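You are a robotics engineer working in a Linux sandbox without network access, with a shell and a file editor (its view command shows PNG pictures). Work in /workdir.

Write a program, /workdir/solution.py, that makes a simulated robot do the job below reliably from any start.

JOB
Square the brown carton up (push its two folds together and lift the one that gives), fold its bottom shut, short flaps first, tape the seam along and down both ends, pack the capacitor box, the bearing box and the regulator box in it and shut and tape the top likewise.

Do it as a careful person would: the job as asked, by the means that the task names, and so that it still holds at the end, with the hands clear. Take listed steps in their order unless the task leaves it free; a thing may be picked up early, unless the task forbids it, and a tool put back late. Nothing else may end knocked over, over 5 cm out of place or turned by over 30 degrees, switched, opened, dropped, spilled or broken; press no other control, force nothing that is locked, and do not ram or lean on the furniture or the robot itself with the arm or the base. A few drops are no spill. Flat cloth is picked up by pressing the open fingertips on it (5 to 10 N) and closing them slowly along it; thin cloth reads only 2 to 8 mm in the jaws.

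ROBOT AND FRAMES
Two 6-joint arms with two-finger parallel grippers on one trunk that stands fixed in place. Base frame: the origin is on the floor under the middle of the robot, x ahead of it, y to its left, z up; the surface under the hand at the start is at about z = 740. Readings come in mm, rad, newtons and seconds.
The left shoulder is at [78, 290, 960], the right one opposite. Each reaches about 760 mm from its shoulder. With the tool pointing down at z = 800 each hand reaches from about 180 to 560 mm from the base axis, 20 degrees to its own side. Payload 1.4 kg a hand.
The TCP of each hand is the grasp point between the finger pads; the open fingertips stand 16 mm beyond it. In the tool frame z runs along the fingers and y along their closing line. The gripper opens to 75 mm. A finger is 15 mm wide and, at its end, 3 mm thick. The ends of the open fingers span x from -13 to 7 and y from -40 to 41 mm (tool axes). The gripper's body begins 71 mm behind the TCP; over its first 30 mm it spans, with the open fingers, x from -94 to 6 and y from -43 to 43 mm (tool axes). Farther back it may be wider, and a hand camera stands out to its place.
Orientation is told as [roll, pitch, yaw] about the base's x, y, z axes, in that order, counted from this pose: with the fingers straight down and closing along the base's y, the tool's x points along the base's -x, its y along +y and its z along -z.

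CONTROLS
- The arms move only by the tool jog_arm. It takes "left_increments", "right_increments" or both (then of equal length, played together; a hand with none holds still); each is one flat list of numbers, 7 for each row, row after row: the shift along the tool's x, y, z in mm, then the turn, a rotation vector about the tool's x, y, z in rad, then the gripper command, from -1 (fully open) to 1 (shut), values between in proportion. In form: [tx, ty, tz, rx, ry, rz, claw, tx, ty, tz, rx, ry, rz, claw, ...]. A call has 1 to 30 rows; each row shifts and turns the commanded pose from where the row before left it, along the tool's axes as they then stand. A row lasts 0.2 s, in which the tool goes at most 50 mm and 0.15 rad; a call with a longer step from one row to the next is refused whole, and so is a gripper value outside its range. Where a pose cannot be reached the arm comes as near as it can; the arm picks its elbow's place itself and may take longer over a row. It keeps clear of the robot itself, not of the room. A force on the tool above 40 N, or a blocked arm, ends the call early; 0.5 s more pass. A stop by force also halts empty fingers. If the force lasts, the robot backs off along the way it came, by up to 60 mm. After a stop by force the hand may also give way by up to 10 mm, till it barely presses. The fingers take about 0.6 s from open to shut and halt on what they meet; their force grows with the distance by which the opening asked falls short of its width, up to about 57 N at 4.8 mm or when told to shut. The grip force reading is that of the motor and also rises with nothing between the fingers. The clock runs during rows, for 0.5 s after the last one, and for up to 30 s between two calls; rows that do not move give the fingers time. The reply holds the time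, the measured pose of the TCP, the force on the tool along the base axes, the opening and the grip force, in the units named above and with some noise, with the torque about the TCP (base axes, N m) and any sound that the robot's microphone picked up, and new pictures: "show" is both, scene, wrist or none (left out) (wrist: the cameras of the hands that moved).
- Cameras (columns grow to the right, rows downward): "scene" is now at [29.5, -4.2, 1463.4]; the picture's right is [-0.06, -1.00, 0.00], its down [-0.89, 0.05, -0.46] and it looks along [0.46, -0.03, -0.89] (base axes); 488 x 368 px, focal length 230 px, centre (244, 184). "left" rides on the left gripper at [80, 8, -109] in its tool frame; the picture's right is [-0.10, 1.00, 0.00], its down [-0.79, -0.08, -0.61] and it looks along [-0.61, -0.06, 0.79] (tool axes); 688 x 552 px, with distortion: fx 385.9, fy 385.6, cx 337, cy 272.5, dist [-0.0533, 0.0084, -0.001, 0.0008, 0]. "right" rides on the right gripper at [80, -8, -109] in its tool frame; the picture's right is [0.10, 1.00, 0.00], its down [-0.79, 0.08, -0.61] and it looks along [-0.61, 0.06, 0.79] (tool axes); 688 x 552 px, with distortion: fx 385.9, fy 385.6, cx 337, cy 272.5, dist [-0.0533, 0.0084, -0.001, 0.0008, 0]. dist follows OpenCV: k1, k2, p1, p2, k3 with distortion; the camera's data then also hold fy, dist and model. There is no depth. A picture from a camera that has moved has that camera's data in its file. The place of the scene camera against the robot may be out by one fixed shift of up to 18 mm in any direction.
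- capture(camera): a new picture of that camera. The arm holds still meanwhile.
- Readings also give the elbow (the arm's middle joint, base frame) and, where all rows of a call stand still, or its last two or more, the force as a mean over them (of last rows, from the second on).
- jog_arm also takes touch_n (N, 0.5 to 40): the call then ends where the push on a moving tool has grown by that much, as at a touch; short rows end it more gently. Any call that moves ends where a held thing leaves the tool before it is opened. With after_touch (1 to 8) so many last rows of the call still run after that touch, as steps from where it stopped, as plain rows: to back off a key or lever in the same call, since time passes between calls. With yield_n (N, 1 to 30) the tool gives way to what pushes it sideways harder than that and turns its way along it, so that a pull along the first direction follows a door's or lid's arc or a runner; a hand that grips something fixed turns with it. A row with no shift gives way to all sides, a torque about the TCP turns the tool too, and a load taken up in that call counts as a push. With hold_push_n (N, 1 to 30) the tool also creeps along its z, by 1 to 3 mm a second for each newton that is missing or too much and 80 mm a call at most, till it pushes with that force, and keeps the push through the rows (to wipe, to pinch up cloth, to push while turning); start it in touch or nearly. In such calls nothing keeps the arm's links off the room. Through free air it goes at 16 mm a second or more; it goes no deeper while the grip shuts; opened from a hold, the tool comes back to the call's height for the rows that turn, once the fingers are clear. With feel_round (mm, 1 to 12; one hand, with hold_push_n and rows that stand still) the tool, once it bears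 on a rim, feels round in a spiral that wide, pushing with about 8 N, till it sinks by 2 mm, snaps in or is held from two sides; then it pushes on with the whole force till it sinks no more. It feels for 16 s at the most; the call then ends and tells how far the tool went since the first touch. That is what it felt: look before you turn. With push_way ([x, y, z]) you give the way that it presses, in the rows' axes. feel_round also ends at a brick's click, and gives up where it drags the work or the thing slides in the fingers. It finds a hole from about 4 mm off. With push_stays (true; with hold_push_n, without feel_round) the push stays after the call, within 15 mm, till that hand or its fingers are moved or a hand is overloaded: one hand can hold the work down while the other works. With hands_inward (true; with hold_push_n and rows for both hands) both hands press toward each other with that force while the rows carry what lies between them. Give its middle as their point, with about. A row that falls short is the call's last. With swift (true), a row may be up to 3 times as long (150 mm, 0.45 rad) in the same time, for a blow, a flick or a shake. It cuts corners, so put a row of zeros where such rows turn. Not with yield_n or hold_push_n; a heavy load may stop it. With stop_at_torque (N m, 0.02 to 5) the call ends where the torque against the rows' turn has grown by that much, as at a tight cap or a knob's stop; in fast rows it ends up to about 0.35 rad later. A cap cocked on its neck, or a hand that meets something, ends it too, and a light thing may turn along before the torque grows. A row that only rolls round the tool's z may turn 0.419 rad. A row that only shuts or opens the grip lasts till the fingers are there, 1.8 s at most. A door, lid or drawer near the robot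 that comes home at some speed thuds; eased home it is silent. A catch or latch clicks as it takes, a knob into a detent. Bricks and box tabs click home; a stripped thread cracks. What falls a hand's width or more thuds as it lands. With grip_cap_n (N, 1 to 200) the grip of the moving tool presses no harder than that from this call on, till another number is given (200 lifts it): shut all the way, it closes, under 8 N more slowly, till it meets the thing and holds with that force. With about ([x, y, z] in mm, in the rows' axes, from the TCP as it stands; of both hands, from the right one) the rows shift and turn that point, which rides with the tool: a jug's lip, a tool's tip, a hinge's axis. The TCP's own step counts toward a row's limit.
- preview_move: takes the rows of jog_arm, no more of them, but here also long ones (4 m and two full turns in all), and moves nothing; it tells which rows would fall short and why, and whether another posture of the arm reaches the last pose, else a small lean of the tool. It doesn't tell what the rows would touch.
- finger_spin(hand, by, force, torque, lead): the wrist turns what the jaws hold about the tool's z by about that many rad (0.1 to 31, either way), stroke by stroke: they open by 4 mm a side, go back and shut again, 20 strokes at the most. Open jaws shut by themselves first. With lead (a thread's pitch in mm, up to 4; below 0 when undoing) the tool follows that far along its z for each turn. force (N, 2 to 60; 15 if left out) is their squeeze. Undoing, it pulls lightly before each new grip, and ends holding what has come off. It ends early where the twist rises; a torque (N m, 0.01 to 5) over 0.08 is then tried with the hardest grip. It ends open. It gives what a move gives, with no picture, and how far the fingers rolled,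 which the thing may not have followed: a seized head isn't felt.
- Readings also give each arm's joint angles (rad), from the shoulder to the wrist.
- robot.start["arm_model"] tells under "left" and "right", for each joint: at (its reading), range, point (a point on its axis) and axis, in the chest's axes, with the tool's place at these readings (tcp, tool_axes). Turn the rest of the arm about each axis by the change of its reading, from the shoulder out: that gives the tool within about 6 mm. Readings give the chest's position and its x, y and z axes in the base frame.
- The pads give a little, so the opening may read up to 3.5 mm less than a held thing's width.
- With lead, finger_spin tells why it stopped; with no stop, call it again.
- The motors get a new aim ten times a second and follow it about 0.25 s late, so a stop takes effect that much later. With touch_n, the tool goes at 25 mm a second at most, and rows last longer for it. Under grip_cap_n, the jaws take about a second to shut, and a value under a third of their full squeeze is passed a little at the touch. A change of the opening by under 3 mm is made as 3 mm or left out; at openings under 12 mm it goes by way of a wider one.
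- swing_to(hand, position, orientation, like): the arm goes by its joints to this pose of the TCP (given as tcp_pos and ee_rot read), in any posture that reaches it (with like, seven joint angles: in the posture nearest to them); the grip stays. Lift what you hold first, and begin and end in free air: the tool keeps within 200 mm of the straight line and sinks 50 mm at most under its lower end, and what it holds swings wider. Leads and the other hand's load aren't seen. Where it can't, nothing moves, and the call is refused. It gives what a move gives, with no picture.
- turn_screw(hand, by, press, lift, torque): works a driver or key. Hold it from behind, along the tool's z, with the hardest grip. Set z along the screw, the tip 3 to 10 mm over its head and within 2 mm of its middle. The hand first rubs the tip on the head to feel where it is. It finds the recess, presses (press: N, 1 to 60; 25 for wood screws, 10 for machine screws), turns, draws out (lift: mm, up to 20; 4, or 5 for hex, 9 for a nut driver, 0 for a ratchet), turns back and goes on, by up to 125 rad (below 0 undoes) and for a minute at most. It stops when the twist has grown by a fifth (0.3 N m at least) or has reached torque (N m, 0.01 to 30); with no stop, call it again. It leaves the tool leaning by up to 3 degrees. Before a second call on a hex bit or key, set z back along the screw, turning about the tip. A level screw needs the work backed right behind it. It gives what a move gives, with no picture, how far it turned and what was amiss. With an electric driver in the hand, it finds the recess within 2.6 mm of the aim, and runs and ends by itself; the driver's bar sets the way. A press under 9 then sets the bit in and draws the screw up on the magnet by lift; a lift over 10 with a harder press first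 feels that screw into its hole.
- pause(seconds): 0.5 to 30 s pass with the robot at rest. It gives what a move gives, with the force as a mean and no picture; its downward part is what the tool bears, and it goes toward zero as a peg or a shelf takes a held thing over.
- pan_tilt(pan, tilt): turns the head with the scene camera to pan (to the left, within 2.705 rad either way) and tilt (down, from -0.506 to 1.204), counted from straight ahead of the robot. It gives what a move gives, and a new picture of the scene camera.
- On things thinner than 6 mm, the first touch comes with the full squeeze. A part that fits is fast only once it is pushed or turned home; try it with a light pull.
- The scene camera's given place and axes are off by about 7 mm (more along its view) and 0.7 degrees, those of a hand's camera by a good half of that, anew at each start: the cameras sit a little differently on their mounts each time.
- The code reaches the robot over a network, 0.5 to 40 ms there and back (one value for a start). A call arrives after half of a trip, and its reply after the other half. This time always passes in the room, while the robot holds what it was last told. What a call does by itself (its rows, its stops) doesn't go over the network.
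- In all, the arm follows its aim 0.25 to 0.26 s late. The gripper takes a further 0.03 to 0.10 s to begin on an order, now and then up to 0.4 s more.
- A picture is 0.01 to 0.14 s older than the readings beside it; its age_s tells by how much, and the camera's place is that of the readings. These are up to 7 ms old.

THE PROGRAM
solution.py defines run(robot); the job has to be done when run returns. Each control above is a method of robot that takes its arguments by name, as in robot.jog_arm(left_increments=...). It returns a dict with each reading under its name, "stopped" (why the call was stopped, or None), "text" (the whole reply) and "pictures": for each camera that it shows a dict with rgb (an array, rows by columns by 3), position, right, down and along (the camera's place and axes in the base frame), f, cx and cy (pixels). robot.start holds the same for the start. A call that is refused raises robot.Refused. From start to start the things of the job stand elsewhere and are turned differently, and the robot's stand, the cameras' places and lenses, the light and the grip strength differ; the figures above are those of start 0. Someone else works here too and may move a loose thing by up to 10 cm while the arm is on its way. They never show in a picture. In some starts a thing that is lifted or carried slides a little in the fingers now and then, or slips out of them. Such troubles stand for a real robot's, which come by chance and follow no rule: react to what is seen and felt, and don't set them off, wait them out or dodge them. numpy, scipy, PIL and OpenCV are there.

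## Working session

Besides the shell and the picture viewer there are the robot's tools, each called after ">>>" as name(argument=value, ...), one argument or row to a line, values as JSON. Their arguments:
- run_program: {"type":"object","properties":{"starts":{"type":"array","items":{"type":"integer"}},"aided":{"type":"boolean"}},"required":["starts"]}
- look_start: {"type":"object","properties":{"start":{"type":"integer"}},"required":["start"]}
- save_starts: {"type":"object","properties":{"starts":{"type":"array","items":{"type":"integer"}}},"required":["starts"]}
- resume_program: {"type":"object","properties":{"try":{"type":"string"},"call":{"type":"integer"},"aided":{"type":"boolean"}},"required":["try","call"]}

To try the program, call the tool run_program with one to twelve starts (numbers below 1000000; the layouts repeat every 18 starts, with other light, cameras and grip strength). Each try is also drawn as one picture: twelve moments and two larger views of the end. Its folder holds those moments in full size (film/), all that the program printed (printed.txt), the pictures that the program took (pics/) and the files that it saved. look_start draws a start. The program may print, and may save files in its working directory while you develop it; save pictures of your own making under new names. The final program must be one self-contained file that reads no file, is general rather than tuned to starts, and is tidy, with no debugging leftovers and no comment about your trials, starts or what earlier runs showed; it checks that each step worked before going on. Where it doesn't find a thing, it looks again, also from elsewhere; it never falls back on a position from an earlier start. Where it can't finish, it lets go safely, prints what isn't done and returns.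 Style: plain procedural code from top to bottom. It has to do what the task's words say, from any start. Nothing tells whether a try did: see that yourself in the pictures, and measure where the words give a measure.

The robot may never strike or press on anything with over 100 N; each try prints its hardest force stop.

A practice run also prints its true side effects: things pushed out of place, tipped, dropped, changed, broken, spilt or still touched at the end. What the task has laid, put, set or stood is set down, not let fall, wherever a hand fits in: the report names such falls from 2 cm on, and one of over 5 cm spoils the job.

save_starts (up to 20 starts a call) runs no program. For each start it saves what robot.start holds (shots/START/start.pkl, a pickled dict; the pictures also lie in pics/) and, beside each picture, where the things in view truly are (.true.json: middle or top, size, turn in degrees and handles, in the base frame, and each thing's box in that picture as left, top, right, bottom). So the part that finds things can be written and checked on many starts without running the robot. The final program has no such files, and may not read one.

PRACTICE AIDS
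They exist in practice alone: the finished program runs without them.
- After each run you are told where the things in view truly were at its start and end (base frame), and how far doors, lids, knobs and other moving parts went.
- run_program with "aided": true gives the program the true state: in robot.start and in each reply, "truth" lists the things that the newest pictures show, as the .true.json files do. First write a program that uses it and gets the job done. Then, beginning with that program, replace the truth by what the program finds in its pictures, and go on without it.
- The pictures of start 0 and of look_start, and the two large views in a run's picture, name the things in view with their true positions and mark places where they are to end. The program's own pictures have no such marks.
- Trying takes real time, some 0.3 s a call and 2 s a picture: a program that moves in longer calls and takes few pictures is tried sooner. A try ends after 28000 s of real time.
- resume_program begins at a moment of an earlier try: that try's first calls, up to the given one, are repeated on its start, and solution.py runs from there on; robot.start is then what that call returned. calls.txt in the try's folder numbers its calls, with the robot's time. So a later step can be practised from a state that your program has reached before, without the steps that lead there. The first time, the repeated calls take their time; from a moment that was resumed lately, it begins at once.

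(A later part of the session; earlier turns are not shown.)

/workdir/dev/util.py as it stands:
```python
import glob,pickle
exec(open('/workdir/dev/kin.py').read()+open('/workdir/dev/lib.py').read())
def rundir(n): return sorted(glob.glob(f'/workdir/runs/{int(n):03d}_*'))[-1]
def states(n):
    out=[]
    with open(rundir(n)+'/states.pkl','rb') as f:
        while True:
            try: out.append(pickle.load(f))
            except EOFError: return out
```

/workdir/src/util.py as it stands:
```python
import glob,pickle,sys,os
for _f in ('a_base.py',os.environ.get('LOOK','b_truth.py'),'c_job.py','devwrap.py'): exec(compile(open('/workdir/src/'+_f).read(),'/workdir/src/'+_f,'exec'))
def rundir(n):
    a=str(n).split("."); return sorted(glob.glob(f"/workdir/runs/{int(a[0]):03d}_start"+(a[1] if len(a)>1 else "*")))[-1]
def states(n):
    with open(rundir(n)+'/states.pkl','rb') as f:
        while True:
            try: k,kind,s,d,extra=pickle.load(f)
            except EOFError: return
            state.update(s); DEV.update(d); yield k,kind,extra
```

```bash
cd /workdir/src; cat b_truth.py; cat b_look.py; cat vt.py; cat mk; cat devwrap.py
```

```text
def picture(camera):
    return ask("capture", camera=camera)["pictures"][camera]


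def survey():
    step_aside("left", "right")
    ask("pan_tilt", pan=-0.15, tilt=1.0)
    state["table"] = (260.0, 340.0)
    state["carton"] = dict(stance="flat", skew=rad(2), flaps=dict.fromkeys(("near", "far", "left", "right"), 0.0))
    state["carton"].update(true_state())


def locate_boxes():
    picture("scene")
    if not DEV["dry"] or "boxes" not in state:
        state["boxes"] = {}
        for name in set(BOXES) - set(state["packed"]):
            t = DEV["all"][name]
            state["boxes"][name] = vec(*t["centre"][:2], TABLE), rad(t["yaw"])


def find_box(name):
    picture("left")
    if not DEV["dry"]:
        t = DEV["all"][name]
        state["boxes"][name] = vec(*t["centre"][:2], TABLE), rad(t["yaw"])


def look_at_carton():
    picture("scene")
    if not DEV["dry"]:
        state["carton"].update(true_state())


def find_gun():
    picture("right")
    if not DEV["dry"] or "gun" not in state:
        t = DEV["all"]["red tape gun"]
        state["gun"] = vec(*t["centre"]), rad(t["yaw"])


def measure_gun_in_hand():
    picture("right")
    true_grasp()


def aim_roller():
    picture("left")
    picture("scene")
    true_grasp()


# ---------------------------------------------------------------- pictures

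def view_of(camera, picture):
    """A picture without distortion or colour cast, its camera's corrected pose, and what the arms hide in it."""
    zoom = 2 if camera == "scene" else 1
    K = vec((picture["f"], 0, picture["cx"]), (0, picture.get("fy", picture["f"]), picture["cy"]), Z)
    rgb = cv2.undistort(picture["rgb"], K, vec(*picture.get("dist", [0] * 5)))
    rgb = cv2.GaussianBlur(cv2.resize(rgb.astype(np.float32), None, fx=zoom, fy=zoom), (0, 0), 0.8)
    shift, twist = state["mounts"].get(camera, np.zeros((2, 3)))
    R = np.column_stack([picture["right"], picture["down"], picture["along"]])
    view = {"place": picture["position"] + R @ shift, "axes": R @ turn(twist), "f": zoom * K[0, 0],
            "centre": zoom * (K[:2, 2] + 0.5) - 0.5, "hidden": np.zeros(rgb.shape[:2], np.uint8), "evidence": {}}
    for hand in SIDE:
        spheres = arm_spheres(hand, solve_arm(hand, pose_of(hand))[0], gap_of(hand))
        depths = (spheres[:, :3] - view["place"]) @ view["axes"][:, 2]
        for spot, radius, depth in zip(project(view, spheres[:, :3]), spheres[:, 3] + 4 * zoom, depths):
            if depth > radius + 45:
                cv2.circle(view["hidden"], spot.astype(int), int(view["f"] * radius / depth), 1, -1)
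    if camera not in state["white"]:
        table = vec(*itertools.product(range(280, 640, 10), range(-620, 330, 10), [TABLE]))
        seen = sample(view, rgb * (1 - view["hidden"][..., None]), table)
        state["white"][camera] = np.median(seen[seen.min(1) > np.maximum(0.72 * seen.max(1), 60)], axis=0)
    view["hsv"] = cv2.cvtColor(rgb / state["white"][camera], cv2.COLOR_RGB2HSV)
    return view


def look(camera):
    return view_of(camera, ask("capture", camera=camera)["pictures"][camera])


def project(view, points):
    local = (points - view["place"]) @ view["axes"]
    return view["centre"] + view["f"] * local[..., :2] / np.maximum(local[..., 2:], 20)


def point_at(view, pixel, height):
    ray = view["axes"] @ (*(pixel - view["centre"]) / view["f"], 1)
    return view["place"] + ray * (height - view["place"][2]) / min(ray[2], -0.01)


def sample(view, image, points):
    columns, rows = project(view, points).round().astype(int).T
    inside = (columns >= 0) & (rows >= 0) & (columns < image.shape[1]) & (rows < image.shape[0])
    return image[rows[inside], columns[inside]]


def likeness(view, colour):
    """How well each pixel matches a colour, from 0 to 1."""
    hue, saturation, value = cv2.split(view["hsv"])
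    if colour == "gripper":
        return np.clip((0.85 - value) / 0.3, 0, 1) * (saturation < 0.45)
    middle, spread, least = COLOURS[colour]
    return (np.clip((spread - abs(wrapped(hue - middle, 360))) / 6 + 0.5, 0, 1)
            * np.clip((saturation - least) / 0.14 + 0.5, 0, 1) * (value > 0.12))


def evidence(view, colour):
    """For each pixel: 1 for the colour, -1 for background, and near 0 for what may be in front of it."""
    if colour not in view["evidence"]:
        match = likeness(view, colour)
        _, saturation, value = cv2.split(view["hsv"])
        against = np.where(view["hidden"] | (value < 0.2), 0.05, np.where(saturation > 0.33, 0.5, 1))
        view["evidence"][colour] = (match - (1 - match) * (1 if colour == "gripper" else against)).astype(np.float32)
    return view["evidence"][colour]


def agreement(view, shape):
    """Draws a shape, a list of convex parts as (colour, corners) from back to front: evidence for it, and its area."""
    outlines = [project(view, corners) for _, corners in shape]
    spots, size = np.vstack(outlines), view["hidden"].shape[::-1]
    low, high = (np.clip(limit, 0, size).astype(int) for limit in (spots.min(0), spots.max(0) + 2))
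    if (high <= low).any():
        return 0.0, 1
    canvas = np.zeros((high - low)[::-1], np.uint8)
    colours = [None] + list({colour for colour, _ in shape if colour})
    for (colour, _), outline in zip(shape, outlines):
        cv2.fillConvexPoly(canvas, cv2.convexHull((16 * (outline - low)).astype(np.int32)), colours.index(colour), shift=4)
    window = np.s_[low[1]:high[1], low[0]:high[0]]
    return (sum(float(np.sum(evidence(view, colour)[window], where=canvas == i)) for i, colour in enumerate(colours) if colour),
            1 + cv2.countNonZero(canvas))


def fit(view, shape_of, guess, steps, stiffness=0.0):
    """Adjusts the numbers of a shape until it covers its colours: numbers, evidence, and evidence per pixel."""
    area = agreement(view, shape_of(vec(*guess)))[1]

    def cost(change):
        return np.sum(stiffness * change ** 2) - agreement(view, shape_of(guess + change * steps))[0] / area

    change = np.zeros(len(steps))
    for size in (1, -0.5, 0.25):
        simplex = change + size * np.eye(len(steps) + 1, len(steps), -1)
        change = minimize(cost, change, method="Nelder-Mead",
                          options={"initial_simplex": simplex, "xatol": 0.04, "fatol": 1, "maxfev": 60 * len(steps)}).x
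    numbers = guess + change * steps
    total, area = agreement(view, shape_of(numbers))
    return numbers, total, total / area


def best_fit(view, candidates, steps, keep=3):
    """Fits the most promising of several (label, shape function, guess): label, numbers and evidence per pixel."""
    ranked = sorted(candidates, key=lambda candidate: -agreement(view, candidate[1](vec(*candidate[2])))[0])
    fits = [(label, *fit(view, shape_of, guess, steps)) for label, shape_of, guess in ranked[:keep]]
    label, numbers, _, share = max(fits, key=lambda result: result[2], default=(None, None, 0, 0))
    return label, numbers, share


def patches(view, colour, height, least):
    """Places within the arms' range where at least so many square mm of a colour show, largest first."""
    mask = cv2.morphologyEx((likeness(view, colour) > 0.5).astype(np.uint8), cv2.MORPH_CLOSE, np.ones((5, 5)))
    _, _, stats, middles = cv2.connectedComponentsWithStats(mask)
    places = []
    for i in 1 + np.argsort(-stats[1:, cv2.CC_STAT_AREA]):
        place = point_at(view, middles[i], height)
        area = stats[i, cv2.CC_STAT_AREA] * ((place - view["place"]) @ view["axes"][:, 2] / view["f"]) ** 2
        if area > least and 150 < place[0] < 800 and -880 < place[1] < 560:
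            places.append(place)
    return places[:3]


# ---------------------------------------------------------------- shapes of the things

def prism(outline, low, high):
    return vec(*[(x, y, z) for x, y in outline for z in (low, high)])


def disc(x, y, radius):
    return [(x + radius * np.cos(angle), y + radius * np.sin(angle)) for angle in np.arange(20) * np.pi / 10]


def box_shape(name, size, numbers):
    x, y, yaw, floor = numbers
    corners = prism(itertools.product((-size[0] / 2, size[0] / 2), (-size[1] / 2, size[1] / 2)), 0, size[2])
    return [(name, corners @ turn(yaw * Z).T + (x, y, floor))]


def carton_shape(carton, numbers):
    x, y, yaw, skew = numbers
    along, across, _ = turn(yaw * Z).T
    lying = carton["stance"] in ("flat", "lying")
    up, side = (-across, Z) if lying else (Z, across)
    slant, normal = np.cos(skew) * along + np.sin(skew) * side, np.sin(skew) * along - np.cos(skew) * side
    length, width = (LENGTH / 2 + BOARD * np.sin(skew)) * along, (WIDTH / 2 + BOARD * np.sin(skew)) * slant
    depth = (HEIGHT + (BOARD / 2 if carton["floor"] else FLAP)) * up
    rim = vec(x, y, TABLE) + (width + HEIGHT / 2 * up + 2 * BOARD * np.cos(skew) ** 2 * Z if lying else depth)
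    shape = [("card", rim - depth + vec(length + width, length - width, width - length, -length - width))] * carton["floor"]
    for name, hinge, half, inward in (("near", rim - width, length, side), ("far", rim + width, length, -side),
                                      ("left", rim - length, width, normal), ("right", rim + length, width, -normal)):
        for reach in (-depth, FLAP * blend(up, inward, carton["flaps"][name])):
            shape.append(("card", hinge + vec(half, -half, reach + half, reach - half)))
    return shape


GUN_PARTS = (("red", prism(itertools.product((-153, -33), (-29, -5)), -17, 17), (-93, -17, 0)),
             ("tape", prism(disc(33, 7.5, 55), -24, 24), (33, 7.5, 0)),
             ("tape", prism([(50, -45), (130, -50)], -24, 24), (100, -48, 0)),
             ("tape", prism(disc(*ROLLER[:2], 12), -24, 24), ROLLER),
             (None, prism(disc(*ROLLER[:2], 12), 24, 26), (0, 0, 2000)),
             ("red", prism(disc(33, 7.5, 38), 24, 25), (0, 0, 2000)),
             ("red", prism(disc(33, 7.5, 38), -25, -24), (0, 0, -2000)),
             (None, prism([(-45, 20), (-45, -30), (140, -62), (152, -48), (132, -24), (45, 20)], -29, -27), (0, 0, -3000)))


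def gun_shape(view, place, G):
    sight = G.T @ (place - view["place"])
    return [(colour, place + corners @ G.T) for colour, corners, _ in sorted(GUN_PARTS, key=lambda part: -sight @ part[2])]
import os; os.environ['LOOK']='b_truth.py'
exec(open('/workdir/src/util.py').read()); exec(compile(open('/workdir/src/b_look.py').read(),'b_look.py','exec'))
def pics(run,cams=('scene',)):
    W={}
    for k,kind,extra in states(run):
        if kind in('capture','pan_tilt'):
            for c,p in extra.items():
                if c in cams:
                    p=dict(p,rgb=cv2.imread(f'{rundir(run)}/c{k:04d}_{c}.png')[:,:,::-1].copy())
                    if int(str(run).split('.')[0])<72: state['white']=W; state['mounts']=MOUNTS
                    if 'carton' in state: state['carton'].setdefault('floor',state['carton'].get('taped',False))
                    yield k,c,p
MOUNTS={}
tiles=[]
def tile(view,shape,text='',size=320,pad=.15,colour=None):
    im=(cv2.cvtColor(view['hsv'],cv2.COLOR_HSV2BGR)*140).clip(0,255).astype(np.uint8)
    if colour: im=cv2.cvtColor((evidence(view,colour)*127+128).astype(np.uint8),cv2.COLOR_GRAY2BGR)
    P=[project(view,c) for _,c in shape]; A=np.vstack(P).clip(0,im.shape[1::-1]); m=(A.min(0)+A.max(0))/2; r=np.ptp(A,axis=0).max()*(.5+pad)+1; s=size/2/r
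    im=cv2.warpAffine(im,np.array([[s,0,size/2-s*m[0]],[0,s,size/2-s*m[1]]]),(size,size),flags=cv2.INTER_CUBIC)
    for p in P: cv2.polylines(im,[cv2.convexHull((((p-m)*s+size/2)*16).clip(-1e6,1e6).astype(np.int32))],True,(0,255,0),1,cv2.LINE_AA,4)
    cv2.putText(im,text,(3,13),0,.45,(255,255,0),1); tiles.append(im)
def sheet(cols=5):
    T=tiles+[tiles[0]*0]*(-len(tiles)%cols); cv2.imwrite('/workdir/pics/s.png',np.vstack([np.hstack(T[i:i+cols]) for i in range(0,len(T),cols)]))
#!/bin/bash
# ./mk [count] [run call] ; LOOK=b_look.py for vision
cd /workdir/src
R=None; n=${2/./_start}; [[ $n == *start* ]] || n="${n}_*"; [ -n "$2" ] && R="('$(basename $(ls -d ../runs/$n | tail -1))',$3)"
(cat a_base.py ${LOOK:-b_truth.py} c_job.py devwrap.py $EXTRA; echo "RESUME=$R; COUNT=${1:-99}") > ../solution.py
[ -z "$NODRY" ] && python3 dry.py $V


import sys, pickle, time, os, traceback
np.set_printoptions(precision=1, suppress=True, linewidth=200)
DEV = {"n": 0, "truth": {}, "all": {}, "dry": False, "theta": np.pi / 2}
LOG = open("log.txt", "a", buffering=1) if "/runs/" in os.getcwd() else None


def log(*a):
    print(*a, file=LOG)


def take_truth(r):
    if "truth" in r:
        DEV["truth"] = {t["name"].replace("brown carton ", ""): t for t in r["truth"]}
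        DEV["all"].update(DEV["truth"])


_ask = ask
def ask(control, **kw):
    r = _ask(control, **kw)
    DEV["n"] += 1
    take_truth(r)
    std = ('tcp_pos', 'ee_rot', '_ft_', 'finger_', 'joint angles', 'elbow', 'chest', 'head', 'time', 'joints allow', 'pictures', 'stops so far', 'mean force')
    extra = [l for l in r["text"].split("\n") if not any(s in l.split(':')[0] for s in std) and l != 'heard: rip']
    if extra and control == "jog_arm":
        log("  ##", DEV["n"], extra)
    if not DEV["dry"]:
        for c, p in (r.get("pictures") or {}).items():
            cv2.imwrite(f"c{DEV['n']:04d}_{c}.png", p["rgb"][:, :, ::-1])
        dump(control, {c: {k: v for k, v in p.items() if k != 'rgb'} for c, p in (r.get("pictures") or {}).items()})
    return r


def dump(kind, extra):
    keep = {k: v for k, v in state.items() if k != "robot" and (kind == "step" or k not in ("empty", "view"))}
    with open("states.pkl", "ab") as f:
        pickle.dump((DEV["n"], kind, keep, DEV, extra), f)


def true_walls(theta):
    d = vec(np.cos(theta), 0, np.sin(theta)); n = vec(np.sin(theta), 0, -np.cos(theta))
    return {"front": (-75 * d, X, -Z, 110, 50.3), "back": (75 * d, X, Z, 110, 50.3), "left": (-110 * X, d, -n, 75, 46.8), "right": (110 * X, d, n, 75, 46.8)}


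def true_carton(T=None):
    T = T or DEV["truth"]
    for k in ("left wall", "right wall", "back wall"):
        if k in T:
            DEV["theta"] = rad(T[k]["now"] if k != "back wall" else 180 - T[k]["now"])
    th = DEV["theta"]
    A, B = [], []
    for k, (m, a, n, hl, hh) in true_walls(th).items():
        t = T.get("brown carton" if k == "front" else k + " wall")
        if t:
            A.append(m + 1.75 * n); B.append(t["centre"])
            if "axis" in t:
                A.append(m + 1.75 * n - 100 * Y); B.append(vec(*t["centre"]) + 100 * vec(*t["axis"]))
        for e, s in (("top", 1), ("bottom", -1)):
            t = T.get(f"{k} {e} flap")
            if t:
                p = m + 1.75 * n + s * hh * Y
                A.append(p); B.append(t["pivot"])
                A.append(p + 100 * np.cross(s * Y, -n)); B.append(vec(*t["pivot"]) + 100 * vec(*t["axis"]))
                A.append(p + 38.4 * (s * Y * np.cos(rad(t["now"])) - n * np.sin(rad(t["now"])))); B.append(t["centre"])
    if len(A) < 3:
        return None
    A, B = np.array(A), np.array(B, float)
    R = Rotation.align_vectors(B - B.mean(0), A - A.mean(0))[0].as_matrix()
    return B.mean(0) - R @ A.mean(0), R, th


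def true_state(T=None):
    cc = true_carton(T)
    if cc is None:
        return {}
    c, C, th = cc
    if C[2, 2] > .7:
        c = c + C @ true_walls(th)["front"][0]
    elif C[2, 2] < -.7:
        c = c + C @ true_walls(th)["back"][0]; th = np.pi - th
    elif C[2, 1] > .7:
        th = np.pi - th
    return dict(at=vec(*c[:2], TABLE), yaw=np.arctan2(C[1, 0], C[0, 0]), skew=th)


def true_gun():
    t = DEV["truth"].get("red tape gun")
    if not t or DEV["dry"]:
        return None
    p, R = pose_of("right"); G = R @ GUN_GRASP[1].T
    a, b = unit(G @ vec(93.5, 17, 0)), unit(vec(*t["centre"]) - t["handles"][0])
    return vec(*t["centre"]), turn(np.cross(a, b)) @ G


def true_grasp():
    g = true_gun()
    if g:
        p, R = pose_of("right")
        state["gun in hand"] = g[1].T @ (p - g[0]), g[1].T @ R
        log("  grasp", state["gun in hand"][0], np.degrees(Rotation.from_matrix(state["gun in hand"][1] @ GUN_GRASP[1].T).as_rotvec()))


def note(*a):
    if DEV["dry"]:
        return
    T = DEV["truth"]; cc = true_carton(); more = []
    if cc:
        c, C, th = cc
        more = ["| w=%.0f" % np.degrees(th), " ".join(sorted("".join(w[0] for w in k.split()[1::-1]) + f"={t['now']:.0f}" for k, t in T.items() if "flap" in k and abs(t['now']) > 1.5 and not (C[2, 1] > .7 and 'bottom' in k and abs(t['now'] - 90) < 3))),
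                c.round(), "yaw %.0f" % np.degrees(np.arctan2(C[1, 0], C[0, 0]))]
        if abs(C[2]).max() < .9995:
            more += ["tilt", np.degrees(np.arcsin(C[2].clip(-1, 1))).round()]
        for k in BOXES:
            if k in T and np.linalg.norm(T[k]["centre"] - c) < 100 and DEV["step"][:4] in ("pack", "fold", "retu") and a and a[0][0] != "F":
                more += [k[:3], (C.T @ (T[k]["centre"] - c)).round(), "%.0f/%.0f" % (np.degrees(wrapped(rad(T[k]["yaw"]) - np.arctan2(C[1, 0], C[0, 0]), np.pi)), T[k].get("tilt", 0))]
        if a and a[0] == "roll":
            B = np.array([C[:, 0], np.cross(Z, C[:, 0]), Z]); top = c + 52 * Z; g = true_gun()
            p, R = pose_of("right"); G = R @ state["gun in hand"][1].T
            more += ["roller", (B @ (p + G @ (ROLLER - state["gun in hand"][0]) - top)).round(), "lean %.0f" % np.degrees(np.arctan2(G[:, 0] @ B[0], -G[2, 0]))]
            if g:
                more += ["true", (B @ (g[0] + g[1] @ ROLLER - top)).round()]
    log(" ", DEV["n"], *a, *more)


def run(robot):
    begin(robot)
    take_truth(robot.start)
    first = 0
    if RESUME:
        with open(f"/workdir/runs/{RESUME[0]}/states.pkl", "rb") as f:
            while True:
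                n, kind, s, d, extra = pickle.load(f)
                if kind == "step" and n == RESUME[1]:
                    state.update(s); DEV.update(d, dry=DEV["dry"])
                    first = [i for i, st in enumerate(STEPS) if st.__name__ == extra[0]][extra[1]]
                    break
    t0 = time.time()
    try:
        for i in range(first, min(len(STEPS), first + COUNT) + 1):
            name = STEPS[i].__name__ if i < len(STEPS) else "end"
            DEV["step"] = name
            if not DEV["dry"]:
                dump("step", (name, sum(s.__name__ == name for s in STEPS[:i])))
            note("==", name, "t=%.0f real=%.0f" % (state["reading"]["time"], time.time() - t0))
            if i < min(len(STEPS), first + COUNT):
                attempt(STEPS[i])
    except Exception:
        log(" < ".join(f"{f.name}:{f.lineno}" for f in traceback.extract_tb(sys.exc_info()[2])[:0:-1]), repr(sys.exc_info()[1]))
        note("failed")
```

```bash
cd /workdir/src; cat c_job.py
```

```text
# ---------------------------------------------------------------- the small boxes

def clearance(spheres, place, yaw, size):
    local = (spheres[:, :3] - place - size[2] / 2 * Z) @ turn(yaw * Z)
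    return (np.linalg.norm(np.maximum(np.abs(local) - np.divide(size, 2), 0), axis=1) - spheres[:, 3]).min()


def box_grasp(name):
    """The most upright grasp that is within reach and clear of the other boxes: pose and span, or None."""
    place, yaw = state["boxes"][name]
    size = BOXES[name]
    choices = []
    for quarter, tilt, twist in itertools.product(range(4), range(-40, 31, 10), (0, -12, 12)):
        span = size[1 - quarter % 2]
        along = turn((yaw + quarter * np.pi / 2 + rad(twist)) * Z) @ X
        R = axes(blend(-Z, along, -tilt), along)
        pose = place + max(12, size[2] - 18) * Z - (5 + tilt / 5) * along, R
        if span < 55 and reachable("left", pose):
            spheres = hand_spheres("left", pose, span + 25)
            room = min([clearance(spheres, *state["boxes"][other], BOXES[other])
                        for other in state["boxes"] if other != name] + [12])
            cost = abs(tilt) + 2 * abs(twist) - 5 * room + abs(solve_arm("left", pose)[0][5])
            choices.append((cost, pose, span))
    return min(choices, key=lambda choice: choice[0])[1:] if choices else None


def above(hand, pose, height):
    return leaned_into_reach(hand, shifted(pose, height * Z))


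def draw_nearer(name):
    """Drags a box that no grasp reaches toward the shoulder, with the fingertips on its top."""
    top = state["boxes"][name][0] + BOXES[name][2] * Z
    out = unit((top - (60, 300, 0)) * (1, 1, 0))
    pose = leaned_into_reach("left", (top + 5 * out, axes(-Z, -out)))
    press = -3 * Z
    move({"left": route("left", above("left", pose, 50))}, opening=15)
    move({"left": [loaded("left", pose, press), loaded("left", shifted(pose, -90 * out), press),
                   shifted(pose, 60 * Z - 90 * out)]}, step=15)
    state["boxes"][name] = state["boxes"][name][0] - 80 * out, state["boxes"][name][1]


def take_box(name):
    """Picks a box up with the left hand and returns the grasp in the box's own frame."""
    for _ in range(5):
        grasp, expected = box_grasp(name), state["boxes"][name][0]
        if grasp is None:
            draw_nearer(name)
            continue
        move({"left": route("left", above("left", grasp[0], 75))}, opening=75)
        find_box(name)
        if box_grasp(name) and np.linalg.norm(state["boxes"][name][0] - expected) < 25:
            break
    else:
        raise RuntimeError(f"the {name} cannot be reached")
    pose, span = box_grasp(name)
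    move({"left": route("left", above("left", pose, 45)) + [pose]}, step=25, opening=span + 25)
    settle("left", pose, 4)
    take_hold("left", name, span, BOX_GRIP)
    tip = pose_of("left")[0]
    move({"left": [above("left", pose_of("left"), 80)]})
    place, yaw = state["boxes"].pop(name)
    return turn(-yaw * Z) @ (tip - place), turn(-yaw * Z) @ pose[1]


def stock_place():
    """A free place on the table to the left of the work."""
    near, left = state["table"]
    places = [vec(x, y, TABLE) for x in np.arange(max(near + 50, 270), 510, 10)
              for y in np.arange(STOCK_EDGE + 20, max(min(left - 55, 420), STOCK_EDGE + 21), 10)]
    room = [min([np.linalg.norm(place - other) for other, _ in state["boxes"].values()] + [105]) for place in places]
    return places[int(np.argmax(room))]


def stock_box(name):
    """Moves a box to where it is out of the way and can be taken from straight above."""
    tip, R = take_box(name)
    place, now = stock_place(), solve_arm("left", state["aim"]["left"])[0]
    choices = []
    for yaw in rad(np.arange(0, 360, 15)):
        pose = place + turn(yaw * Z) @ tip - 2 * Z, turn(yaw * Z) @ R
        q, margin = solve_arm("left", pose)
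        choices.append((10 * (margin < 0.12) + 3 * abs(np.sin(yaw)) + 0.3 * abs(q - now).max(), yaw, pose))
    _, yaw, pose = min(choices, key=lambda choice: choice[0])
    move({"left": route("left", above("left", pose, 70)) + [shifted(pose, 25 * Z), shifted(pose, 10 * Z), pose]})
    grip("left", min(75, gap_of("left") + 22), grip_cap_n=200)
    move({"left": [above("left", pose, 80)]})
    state["boxes"][name] = place, yaw


def in_stock(name):
    place = state["boxes"][name][0]
    return place[1] > STOCK_EDGE and np.hypot(place[0] - 60, place[1] - 300) < 460


def clear_work_place():
    locate_boxes()
    for name in sorted(BOXES, key=lambda name: -state["boxes"][name][0][1]):
        if not in_stock(name):
            stock_box(name)
    step_aside("left")


# ---------------------------------------------------------------- opening the carton

def carton_axes():
    """Level directions: along the carton to the right, and across it away from the robot."""
    along = turn(state["carton"]["yaw"] * Z) @ X
    return along, np.cross(Z, along)


def work_place():
    return vec(max(360, state["table"][0] + 110), -20, TABLE)


def poker(hand, point, along, lean):
    """Shut fingers that lean along the carton with their tip at the point."""
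    return leaned_into_reach(hand, (point, axes(blend(-Z, along, lean), np.cross(along, Z))))


def at_folds(middle, along, spare, height, force=0.0, press=0.0):
    left, right = (middle + reach * along + height * Z for reach in (-LENGTH / 2 - spare, LENGTH / 2 + WIDTH + spare))
    return {"left": loaded("left", poker("left", left, along, 10), force * along - press * Z),
            "right": loaded("right", poker("right", right, along, 0), -force * along - press / 2 * Z)}


def together(*stations):
    return {hand: [station[hand] for station in stations] for hand in stations[0]}


def slide_flat():
    """Takes the flat carton between two fingertips at its folds and slides it in front of the robot."""
    look_at_carton()
    middle, (along, _) = state["carton"]["at"], carton_axes()
    goal = vec(432, -50, TABLE)
    move({hand: route(hand, pose) for hand, pose in at_folds(middle, along, 16, 70).items()}, opening=0)
    move(together(at_folds(middle, along, 16, 22)))
    move(together(at_folds(middle, along, 16, -2, 0, 4)), step=7)
    move(together(*(at_folds(middle + t * (goal - middle), unit(along * (1 - t) - Y * t), 0, -2, 7, 4)
                    for t in (0, 0, 0.2, 0.4, 0.6, 0.8, 1))), step=15)
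    lag = goal[0] - (pose_of("left")[0] + pose_of("right")[0])[0] / 2
    move(together(at_folds(goal + lag * X, -Y, 0, -2, 7, 4)), step=15)
    state["carton"].update(at=goal, yaw=-np.pi / 2)


def square_up():
    """Pushes the two folds together and lifts the right one over, past square, so that the creases keep."""
    slide_flat()
    along, stop, start = -Y, pose_of("left")[0], pose_of("right")[0]

    def station(force, angle, lean, other=-15, spare=0):
        fold = start + WIDTH * (blend(along, Z, angle) - along) + (spare + state["opening"]["right"] / 2) * along
        return {"left": loaded("left", poker("left", stop, along, lean), force * along - 5 * Z),
                "right": loaded("right", poker("right", fold, along, other), force * unit(stop - fold) - 4 * (angle < 2) * Z)}

    def span_after(*stations):
        move(together(*(station(*numbers) for numbers in stations)), step=10, spin=0.07)
        note("span", np.linalg.norm(pose_of("left")[0] - pose_of("right")[0]) - gap_of("right") / 2)
        return np.linalg.norm(pose_of("left")[0] - pose_of("right")[0]) - gap_of("right") / 2

    # Leaning, with its outer fingertip on the table, the right hand has the inner one at the very crease.
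    for opening in (13, 9, 16, 12, 6):
        move(together(station(0, 1, 10, -10, 3), station(0, 3, 10, -25, 14)), step=20)
        grip("right", opening)
        require(span_after((0, 1, 10, -25, 12), (6, 1, 10, -25)) > LENGTH + WIDTH - 25, "the folds were missed")
        flat = span_after((7, 22, 10, -25))
        span_after((24, 22, 10, -25))
        if span_after((8, 22, 12, -25), (8, 32, 18, -20)) < flat - 7:
            break
        span_after((6, 1, 10, -25))
    else:
        require(False, "the folds did not give")
    span_after((6, 38, 30), (4, 45, 40), (3, 60, 50), (2, 75, 62), (3, 90, 62), (3, 105, 62), (3, 120, 62), (3, 132, 62))
    last = station(0, 68, 45, -10, 12)
    away = {"left": poker("left", stop - 40 * along + 70 * Z, along, 30),
            "right": poker("right", last["right"][0] + 50 * along + 40 * Z, along, 0)}
    move(together(station(0, 110, 62), station(0, 90, 62), station(0, 75, 55), last, away), step=20, spin=0.1)
    step_aside("left", "right")
    state["carton"].update(stance="lying", skew=rad(62))
    look_at_carton()
    require(state["carton"]["skew"] > rad(40), "the carton did not open")


def stand_up(stance, goal, yaw):
    """Pinches the upper near flap of the lying carton and stands the carton on its far side."""
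    carton, (along, across) = state["carton"], carton_axes()
    wall = WIDTH * blend(along, Z, np.degrees(carton["skew"]))
    start = carton["at"] + wall + 5 * Z - 89 * across
    R = axes(blend(across, -Z, 8), along)
    move({"right": route("right", (start - 30 * across + 130 * Z, R))
          + [(start - 52 * across + height * Z, R) for height in (60, 10)]}, opening=75)
    move({"right": [(start, R)]}, step=20)
    take_hold("right", "flap", BOARD)
    edge = carton["at"] + (HEIGHT / 2 + (FLAP if stance == "inverted" else BOARD / 2)) * across
    foot = goal - turn(-np.pi / 2 * along) @ wall / 2 - BOARD * across

    def tipped(angle, lag=0):
        way = min(angle / 70, 1)
        pivot = edge + way * (foot - edge) + (12 * np.sin(np.pi * way) + 6 * np.sin(2 * rad(angle))) * Z
        swing = turn(way * (yaw - carton["yaw"]) * Z)
        tip = pivot + turn(-rad(angle) * along) @ (start - edge)
        return goal + swing @ (tip - goal), swing @ turn(-rad(angle - lag) * along) @ R

    move({"right": [tipped(angle) for angle in (14, 28, 42, 56, 70)]}, step=25, spin=0.1)
    move({"right": [tipped(80, 4), tipped(90, 14)]}, step=12)
    note("tipped")
    grip("right", 60)
    move({"right": [shifted(tipped(90, 35), 55 * Z)]})
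    step_aside("right")
    carton.update(stance=stance, at=goal, yaw=yaw, flaps=dict.fromkeys(carton["flaps"], 0.0))
    look_at_carton()


def stand_on_top_flaps():
    stand_up("inverted", work_place() - 110 * Y, -np.pi / 2)


# ---------------------------------------------------------------- flaps

def rim_height():
    """Height of the long flaps' hinges on the side that is up."""
    return TABLE + HEIGHT + (FLAP if state["carton"]["stance"] == "inverted" else BOARD / 2)


def long_hinge(side):
    """Middle of the hinge of the far (side 1) or the near (side -1) long flap."""
    carton, (along, across) = state["carton"], carton_axes()
    wall = WIDTH * blend(along, across, np.degrees(carton["skew"]))
    return carton["at"] + side * (wall + BOARD * across) / 2 + (rim_height() - TABLE) * Z


def fold_short_flap(holder, pusher, deepest):
    """One hand holds the near long flap; the other pushes the short flap on its side well past shut."""
    def hold(hinge, toward):
        return hinge - HOLD_BACK * toward + 48 * Z, axes(toward - Z, -toward)

    toward = SIDE[holder] * carton_axes()[0]
    pinch = hold(long_hinge(-1), toward)
    move({holder: route(holder, shifted(pinch, 70 * Z - 30 * toward)) + [shifted(pinch, h * Z) for h in (55, 25, 0)]},
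         opening=45)
    take_hold(holder, "long flap", BOARD)
    out = -SIDE[holder] * Y
    rim = work_place() + (rim_height() - TABLE) * Z
    pinch = hold(rim - (WIDTH + BOARD) / 2 * X, out)

    def push(angle, hinge):
        outward = blend(out, Z, max(angle, 0))
        tip = hinge + PUSH_RADIUS * (np.cos(rad(max(angle, 0))) * Z - np.sin(rad(angle)) * out) + 4 * outward
        return tip - np.interp(angle, (25, 60, 120), (37, 22, 8)) * X, axes(blend(-Z, -out, np.interp(angle, (10, 100, 165), (45, 33, 3))), out)

    hinge = rim + (LENGTH + BOARD) / 2 * out - BOARD * Z
    move({holder: [pinch, loaded(holder, pinch, -4 * Z)]}, step=20)
    move({pusher: route(pusher, shifted(push(-60, hinge), 40 * out + 10 * Z))}, opening=45)
    move({pusher: [push(-10, hinge)]}, step=12)
    angle, force, radial = -5.0, 1.5, 0.0
    for _ in range(22):
        goal = min(angle + 14, deepest + 3)
        press = force * blend(out, Z, max(angle, 0))
        state["opening"][pusher] = np.interp(goal, (40, 80), (45, 15))
        move({pusher: [loaded(pusher, push(goal, hinge), radial * blend(Z, -out, angle) - press)],
              holder: [loaded(holder, pinch, 0.8 * press * (1, 1, 0) - 4 * Z)]}, step=12)
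        hinge[:2] = (pose_of(holder)[0] + (HOLD_BACK + (LENGTH + BOARD) / 2) * out + WIDTH / 2 * X)[:2]
        arm = pose_of(pusher)[0] - 4 * blend(out, Z, max(angle, 0)) - hinge
        reached = np.degrees(np.arctan2(-arm @ out, arm[2]))
        note("F %.1f %.1f angle %.0f r %.0f" % (force, radial, reached, np.hypot(arm @ out, arm[2])))
        force = np.clip(force + 0.1 * (goal + 3 - reached), 0, 10)
        radial = np.clip(0.7 * radial + 0.15 * (PUSH_RADIUS - np.hypot(arm @ out, arm[2])), -3, 3)
        angle, gain = reached, reached - angle
        if angle > deepest - 3 or (angle > 150 and gain < 3):
            break
    back = [push(a, hinge) for a in np.linspace(angle, 75, 4)]
    move({pusher: back + [shifted(push(60, hinge), 30 * Z + 60 * out)], holder: [loaded(holder, pinch, -2 * Z)]}, step=25)
    grip(holder, 45)
    move({holder: [shifted(pinch, 65 * Z)]})
    step_aside("left", "right")
    state["carton"].update(at=work_place(), yaw=-np.pi / 2, skew=np.pi / 2)
    state["carton"]["flaps"][pusher] = 88.0
    look_at_carton()


def lock_square():
    """A first short flap between the long walls keeps the carton square while the other is creased."""
    fold_short_flap("left", "right", 130)


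def fold_left_flap():
    fold_short_flap("right", "left", 182)


def fold_right_flap():
    fold_short_flap("left", "right", 182)


def crease_long_flap(side):
    """Pinches the left end of a long flap, slides the carton to the taping place and rolls the flap over its hinge."""
    carton = state["carton"]

    def pinch(angle, depth=19, radius=61):
        along, across = carton_axes()
        up = blend(Z, -side * across, angle)
        return long_hinge(side) + (depth - LENGTH / 2) * along + radius * up, axes(along - 0.35 * up, -up)

    move({"left": route("left", pinch(0, -40, 100)) + [pinch(0, -30, 60)]}, opening=45)
    picture("left")
    move({"left": [pinch(0)]}, step=20)
    take_hold("left", "long flap", BOARD)
    carton.update(FAR_CREASE_SITE if side > 0 else TAPE_SITE)
    move({"left": [pinch(0)]}, step=20, spin=0.08)
    along, across = carton_axes()
    move({"left": [loaded("left", pinch(angle), -7 * Z, long_hinge(side) - 30 * along, side * min(angle / 40, 0.35) * along)
                   for angle in (0, 0, 10, 20, 35, 50, 65, 82)]}, step=10, spin=0.1)
    ask("pause", seconds=6)
    note("rolled", np.degrees(turn_between(pinch(82)[1], pose_of("left")[1])))
    move({"left": [pinch(65), pinch(43)]}, step=12)
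    grip("left", 30)
    move({"left": [pinch(43, -40)]})
    carton["flaps"]["far" if side > 0 else "near"] = 43.0
    look_at_carton()


def crease_far_flap():
    crease_long_flap(1)


def crease_near_flap():
    crease_long_flap(-1)


# ---------------------------------------------------------------- the tape gun

def gun_grasp(place, yaw):
    """The grasp on the handle of the lying gun, turned as little as the wrist needs, or None."""
    tip = place + turn(yaw * Z) @ GUN_GRASP[0]
    poses = [(tip, turn((yaw + extra) * Z) @ GUN_GRASP[1]) for extra in rad(np.arange(13))]
    return next((pose for pose in poses if all(reachable("right", shifted(pose, h * Z), 0.04) for h in (0, 100))), None)


def shift_gun(goal, goal_yaw):
    """Slides the lying gun by its handle to a place, and turns it as far toward a direction as the wrist allows."""
    place, yaw = state["gun"]
    choices = []
    for way, share in itertools.product((1, -1), np.linspace(0, 1, 9)):
        path = []
        for t in np.linspace(0, 1, 6):
            G = turn((yaw + t * share * wrapped(goal_yaw - yaw)) * Z)
            tip = place + t * (goal - place) + G @ (-82, -17, -12)
            out = (tip - (60, -300, 0)) * (1, 1, 0)
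            path.append((tip, axes(blend(-Z, unit(out), np.interp(np.linalg.norm(out), (420, 600), (0, 45))), way * G @ X)))
        choices.append((all(reachable("right", pose, 0.04) for pose in path), share, path))
    path = max(choices, key=lambda choice: choice[:2])[2]
    move({"right": route("right", above("right", path[0], 100)) + [shifted(path[0], 50 * Z), path[0]]}, opening=70)
    take_hold("right", "tape gun's handle", 23)
    move({"right": [loaded("right", pose, 3 * Z) for pose in path] + path[-1:]}, step=20, spin=0.1)
    grip("right", 70)
    move({"right": [shifted(path[-1], 50 * Z), above("right", path[-1], 100)]})
    state["gun"] = goal, goal_yaw
    step_aside("right")


def carrying_gun(pose, force=0 * Z):
    """The aim that holds the gun at the hand's pose and presses its roller with a force."""
    G = pose[1] @ state["gun in hand"][1].T
    origin = pose[0] - G @ state["gun in hand"][0]
    moment = np.cross(G @ (ROLLER - GUN_BALANCE), force) / 1000
    return loaded("right", pose, GUN_WEIGHT * Z + force, origin + G @ GUN_BALANCE, moment)


def gun_aim(roller, along, lean, force=0 * Z):
    """The aim for the gun upright on its roller, with its handle leaning against the carton's direction."""
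    down = blend(-Z, along, lean)
    G = axes(np.cross(down, blend(along, Z, lean)), down)
    tip, R = state["gun in hand"]
    return carrying_gun((roller + G @ (tip - ROLLER), G @ R), force)


def gun_waiting(height=45):
    return gun_aim(vec(450, -485, TABLE + height), turn(rad(-70) * Z) @ X, 0)


def gun_spheres(pose):
    spheres = np.array([(33 + 30 * np.cos(angle), 7.5 + 30 * np.sin(angle), 0, 30) for angle in np.arange(8) * np.pi / 4]
                       + [(x, y, z, 13) for x, y in ((141, -50), (125, -24)) for z in (-17, 17)])
    return np.c_[pose[0] + (spheres[:, :3] - GUN_GRASP[0]) @ GUN_GRASP[1] @ pose[1].T, spheres[:, 3]]


def gun_rising(pose):
    """Aims that turn the gun from lying to upright, no higher than it takes to clear table and carton."""
    carton, aims = state["carton"], []
    bulk = LENGTH + 10, WIDTH + 10, rim_height() - TABLE + FLAP * np.cos(rad(min(carton["flaps"].values())))
    start, end = (solve_arm("right", aim)[0] for aim in (carrying_gun(shifted(pose, 50 * Z)), gun_waiting()))
    for q in np.linspace(start, end, 11)[1:-1]:
        aim = arm_chain("right", q)[-1]
        for lift in range(0, 260, 10):
            spheres = gun_spheres(shifted(aim, (lift - 40) * Z))
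            if (spheres[:, 2] - spheres[:, 3]).min() > TABLE + 25 and clearance(spheres, carton["at"], carton["yaw"], bulk) > 30:
                break
        aims.append(shifted(aim, lift * Z))
    return [carrying_gun(shifted(pose, 50 * Z))] + aims + [gun_waiting()]


def take_gun():
    find_gun()
    state.setdefault("gun home", state["gun"])
    if not gun_grasp(*state["gun"]):
        shift_gun(*GUN_REST)
    move({"right": route("right", shifted(gun_grasp(*state["gun"]), 100 * Z))}, opening=60)
    find_gun()
    pose = gun_grasp(*state["gun"])
    move({"right": [shifted(pose, 60 * Z), pose]}, step=20)
    settle("right", pose)
    take_hold("right", "tape gun's handle", 23)
    state["gun in hand"] = GUN_GRASP
    move({"right": [carrying_gun(shifted(pose, 10 * Z))] + gun_rising(pose)}, step=30)
    measure_gun_in_hand()


def lay_gun(pose):
    move({"right": gun_rising(pose)[::-1]}, step=30)
    move({"right": [carrying_gun(shifted(pose, 20 * Z)), pose]}, step=12)
    grip("right", 60)
    del state["gun in hand"]
    move({"right": [shifted(pose, 100 * Z)]})
    G = pose[1] @ GUN_GRASP[1].T
    state["gun"] = pose[0] - G @ GUN_GRASP[0], np.arctan2(G[1, 0], G[0, 0])
    step_aside("right")


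def rest_gun():
    lay_gun(gun_grasp(*GUN_REST))


def return_gun():
    if gun_grasp(*state["gun home"]):
        lay_gun(gun_grasp(*state["gun home"]))
    else:
        rest_gun()
        find_gun()
        shift_gun(*state["gun home"])


def seam_top():
    return state["carton"]["at"] + (rim_height() + BOARD / 2 - TABLE) * Z


def roller_at():
    """Where the readings put the roller: along the seam, across it and above it."""
    (tip, R), (grasp, Q) = pose_of("right"), state["gun in hand"]
    return turn(-state["carton"]["yaw"] * Z) @ (tip + R @ Q.T @ (ROLLER - grasp) - seam_top())


def roll(*stations):
    """Runs the roller through stations: place along the seam, height over it, lean, and the push both ways."""
    along, across = carton_axes()
    middle = seam_top() + state["steering"] * across
    heard = move({"right": [gun_aim(middle + place * along + height * Z, along, lean, push * along - press * Z)
                            for place, height, lean, push, press in stations]}, step=10)
    state["steering"] = np.clip(state["steering"] - 0.7 * roller_at()[1], -15, 15)
    note("roll", np.round(stations[-1]), heard)
    return heard


def press_flaps():
    (along, _), top = carton_axes(), seam_top()
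    R = axes(along - Z, -along)
    top = top - 7 * np.cross(Z, along)
    move({"left": route("left", (top - 130 * along + 100 * Z, R)) + [(top - 40 * along + 70 * Z, R)]}, opening=75)
    picture("left")
    for height, force, opening in ((46, 0, 75), (38, 2, 60), (24, 5, 50), (0, 13, 50)):
        move({"left": [loaded("left", (top - 40 * along + height * Z, R), -force * Z)]}, step=12, opening=opening)
        note("press", (pose_of("left")[0] - top) @ np.cross(Z, along))
    look_at_carton()


def start_tape():
    (along, across), top = carton_axes(), seam_top()
    move({"right": [gun_waiting(top[2] - TABLE), gun_aim(top + 160 * along + 5 * Z, along, -8)]})
    aim_roller()
    state["steering"] = 0.0
    roll((150, -55, -10, 0, 0), (135, -55, -10, 0, 0), (124, -55, -10, -5, 0))
    require("rip" in roll((124, -30, -10, -5, 0), (124, -5, -5, -5, 0)), "the tape did not take")
    roll((124, 5, -3, -3, 0), (118, 18, -2, -1, 0), (104, 24, -2, -0.5, 0))
    roll((102, 12, -2, 0, 5), (50, 12, 0, -1, 7), (35, 12, 0, -1, 10))
    picture("left")


def hold_far_edge():
    (along, across), top = carton_axes(), seam_top()
    hold = top - 65 * along + 55 * across, axes(blend(blend(along, -across, 47), -Z, 25), -Z) @ turn(rad(-70) * Z)
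    now = pose_of("left")
    move({"left": [now, shifted(now, 30 * Z - 20 * along)]})
    move({"left": route("left", shifted(hold, 25 * Z))}, opening=0)
    move({"left": [hold, loaded("left", hold, -13 * Z)]}, step=15)


def finish_tape():
    for station in ((-10, 12, 5, -1, 6), (-50, 12, 12, -0.5, 5), (-62, 14, 32, 0, 4), (-68, 19, 54, 0, 3)):
        roll(station)
    level = roller_at()[2]
    for place in np.arange(-76, -135, -7):
        roll((place, level, 54, 0, 4))
        if roller_at()[2] < level - 8:
            break
    wall = roller_at()[0] + 5
    roll((wall - 5, level - 16, 60, 0, 0))
    roll((wall, level - 16, 60, 6, 0))
    roll((wall, level - 34, 60, 6, 0))
    roll((wall, level - 60, 60, 6, 0))
    for lean in (44, 36, 28, 20, 12):
        if "snap" in roll((wall, level - 60 - (60 - lean) / 3, lean, 5, 0)):
            break
    roll((wall - 35, -45, 25, 0, 0), (wall - 35, 50, 25, 0, 0))


def leave_tape():
    (along, across), top = carton_axes(), seam_top()
    move({"right": [gun_aim(top + 60 * Z, along, 10), gun_waiting(top[2] + 60 - TABLE), gun_waiting()]})
    now = pose_of("left")
    move({"left": [now, shifted(now, 50 * Z - 30 * along)]})
    step_aside("left")
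    state["carton"]["flaps"].update(near=90.0, far=90.0)
    look_at_carton()


# ---------------------------------------------------------------- turning over and packing

def lay_on_side():
    """Takes the carton between its end walls and lays it down with its opening toward the robot."""
    carton = state["carton"]
    look_at_carton()
    goal = vec(435, -70, TABLE)

    def station(angle, force, spare=0.0, lift=0.0, way=0.4):
        way = min(way + angle / 125, 1)
        C = turn((carton["yaw"] * (1 - way) - way * np.pi / 2) * Z) @ turn(-rad(angle) * X)
        height = (FLAP + HEIGHT / 2) * np.cos(rad(angle)) + (WIDTH / 2 + BOARD) * np.sin(rad(angle)) + lift
        middle = carton["at"] + way * (goal - carton["at"]) + height * Z
        aims = {}
        for hand, lean, twist in (("left", 24, 0), ("right", np.interp(way, (0, 0.4, 1), (70, 52, 42)), np.pi / 2)):
            inward, forward = SIDE[hand] * C @ X, C @ blend(Y, -Z, 21)
            R = axes(blend(inward, forward, lean), forward - inward) @ turn(twist * Z)
            aims[hand] = loaded(hand, (middle - (LENGTH / 2 + BOARD + spare) * inward, R), force * inward)
        return aims

    grip("right", 0)
    state["opening"]["left"] = 56
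    move({hand: route(hand, above(hand, pose, 90), pose) for hand, pose in station(0, 0, 25, way=0).items()})
    move(together(station(0, 0, way=0), station(0, 7, way=0)), step=10)
    move(together(*(station(0, 7, way=way) for way in (0.2, 0.4)), station(0, 10)), step=20, spin=0.1)
    note("squeezed")
    move(together(*(station(angle, 10, lift=22) for angle in (0, 15, 30, 45))), step=20, spin=0.1)
    note("half")
    move(together(*(station(angle, 10, lift=15) for angle in (60, 75, 88))), step=20, spin=0.1)
    note("turned")
    move(together(station(90, 8, lift=-8), station(90, 0, lift=-3), station(90, 0, 30)), step=12)
    note("down")
    move({hand: route(hand, above(hand, pose, 120), aside(hand)) for hand, pose in station(90, 0, 35).items()})
    carton.update(stance="lying", at=goal, yaw=-np.pi / 2, taped=True)
    look_at_carton()


def stand_upright():
    stand_up("upright", work_place(), PACK_YAW)


def in_carton(aside, height):
    """The left hand upright in the open carton, with its fingers closing across it."""
    along, across = carton_axes()
    tip = state["carton"]["at"] + 3 * along + aside * across + (2 * BOARD + height) * Z
    return leaned_into_reach("left", (tip, axes(-Z, -along)))


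def pack_box(name, side):
    """Sets a box down on the carton's floor: toward the far (side 1) or the near (-1) wall, or in the middle."""
    locate_boxes()
    level = take_box(name)[0][2]
    over = in_carton(0, level + 200)
    move({"left": route("left", above("left", shifted(over, -175 * carton_axes()[0]), 5), over)})
    picture("left")
    move({"left": [in_carton(0, level + 130), in_carton(8 * side, level + 90), in_carton(15 * side, level + 45)]}, step=20)
    settle("left", in_carton(15 * side, level + 45))
    picture("left")
    move({"left": [shifted(state["aim"]["left"], -47 * Z)]}, step=9)
    note("down", pose_of("left")[0] - in_carton(15 * side, level)[0])
    grip("left", gap_of("left") + 9, grip_cap_n=200)
    move({"left": [in_carton(15 * side, level + 35), in_carton(-16 * side, 60)]}, step=20)
    if side:
        grip("left", 0)
        move({"left": [in_carton(-16 * side, 12)]}, step=12)
        for opening, place in ((20, -8), (38, 0), (52, 3)):
            move({"left": [in_carton(place * side, 12)]}, step=4, opening=opening)
        note("spread")
        grip("left", 40)
    move({"left": [in_carton(0, 70), in_carton(0, 130), over]}, step=25)
    picture("left")
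    step_aside("left")
    state["packed"].append(name)
    look_at_carton()


def pack_capacitor():
    pack_box("capacitor box", 1)


def pack_bearing():
    pack_box("bearing box", -1)


def pack_regulator():
    pack_box("regulator box", 0)


SHUT = (fold_left_flap, fold_right_flap, take_gun, crease_far_flap, crease_near_flap, press_flaps, start_tape,
        hold_far_edge, finish_tape, leave_tape)
STEPS = (survey, clear_work_place, square_up, stand_on_top_flaps, lock_square, *SHUT, rest_gun, lay_on_side, stand_upright,
         pack_capacitor, pack_bearing, pack_regulator, *SHUT, return_gun)


def let_go():
    """Takes the load off the arms, opens the fingers on all but the tape gun and draws the hands clear."""
    if "right" not in state["holding"]:
        state.pop("gun in hand", None)
    for hand in ["left"] + ["right"] * ("gun in hand" not in state):
        pose = pose_of(hand)
        move({hand: [pose]})
        grip(hand, min(75, gap_of(hand) + 12))
        move({hand: [above(hand, shifted(pose, -30 * pose[1][:, 2]), 50)]})
        step_aside(hand)


def attempt(step, tries=4):
    for left in reversed(range(tries)):
        try:
            return step()
        except RuntimeError as trouble:
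            note("!!", step.__name__, trouble)
            if not left or not ("slipped" in str(trouble) or "missed" in str(trouble)):
                raise
            let_go()


def begin(robot):
    state.clear()
    state.update(robot=robot, reading={name: value for name, value in robot.start.items() if name != "pictures"})
    state.update(aim={hand: pose_of(hand) for hand in SIDE}, opening={hand: 75.0 for hand in SIDE}, packed=[], holding=set())
```

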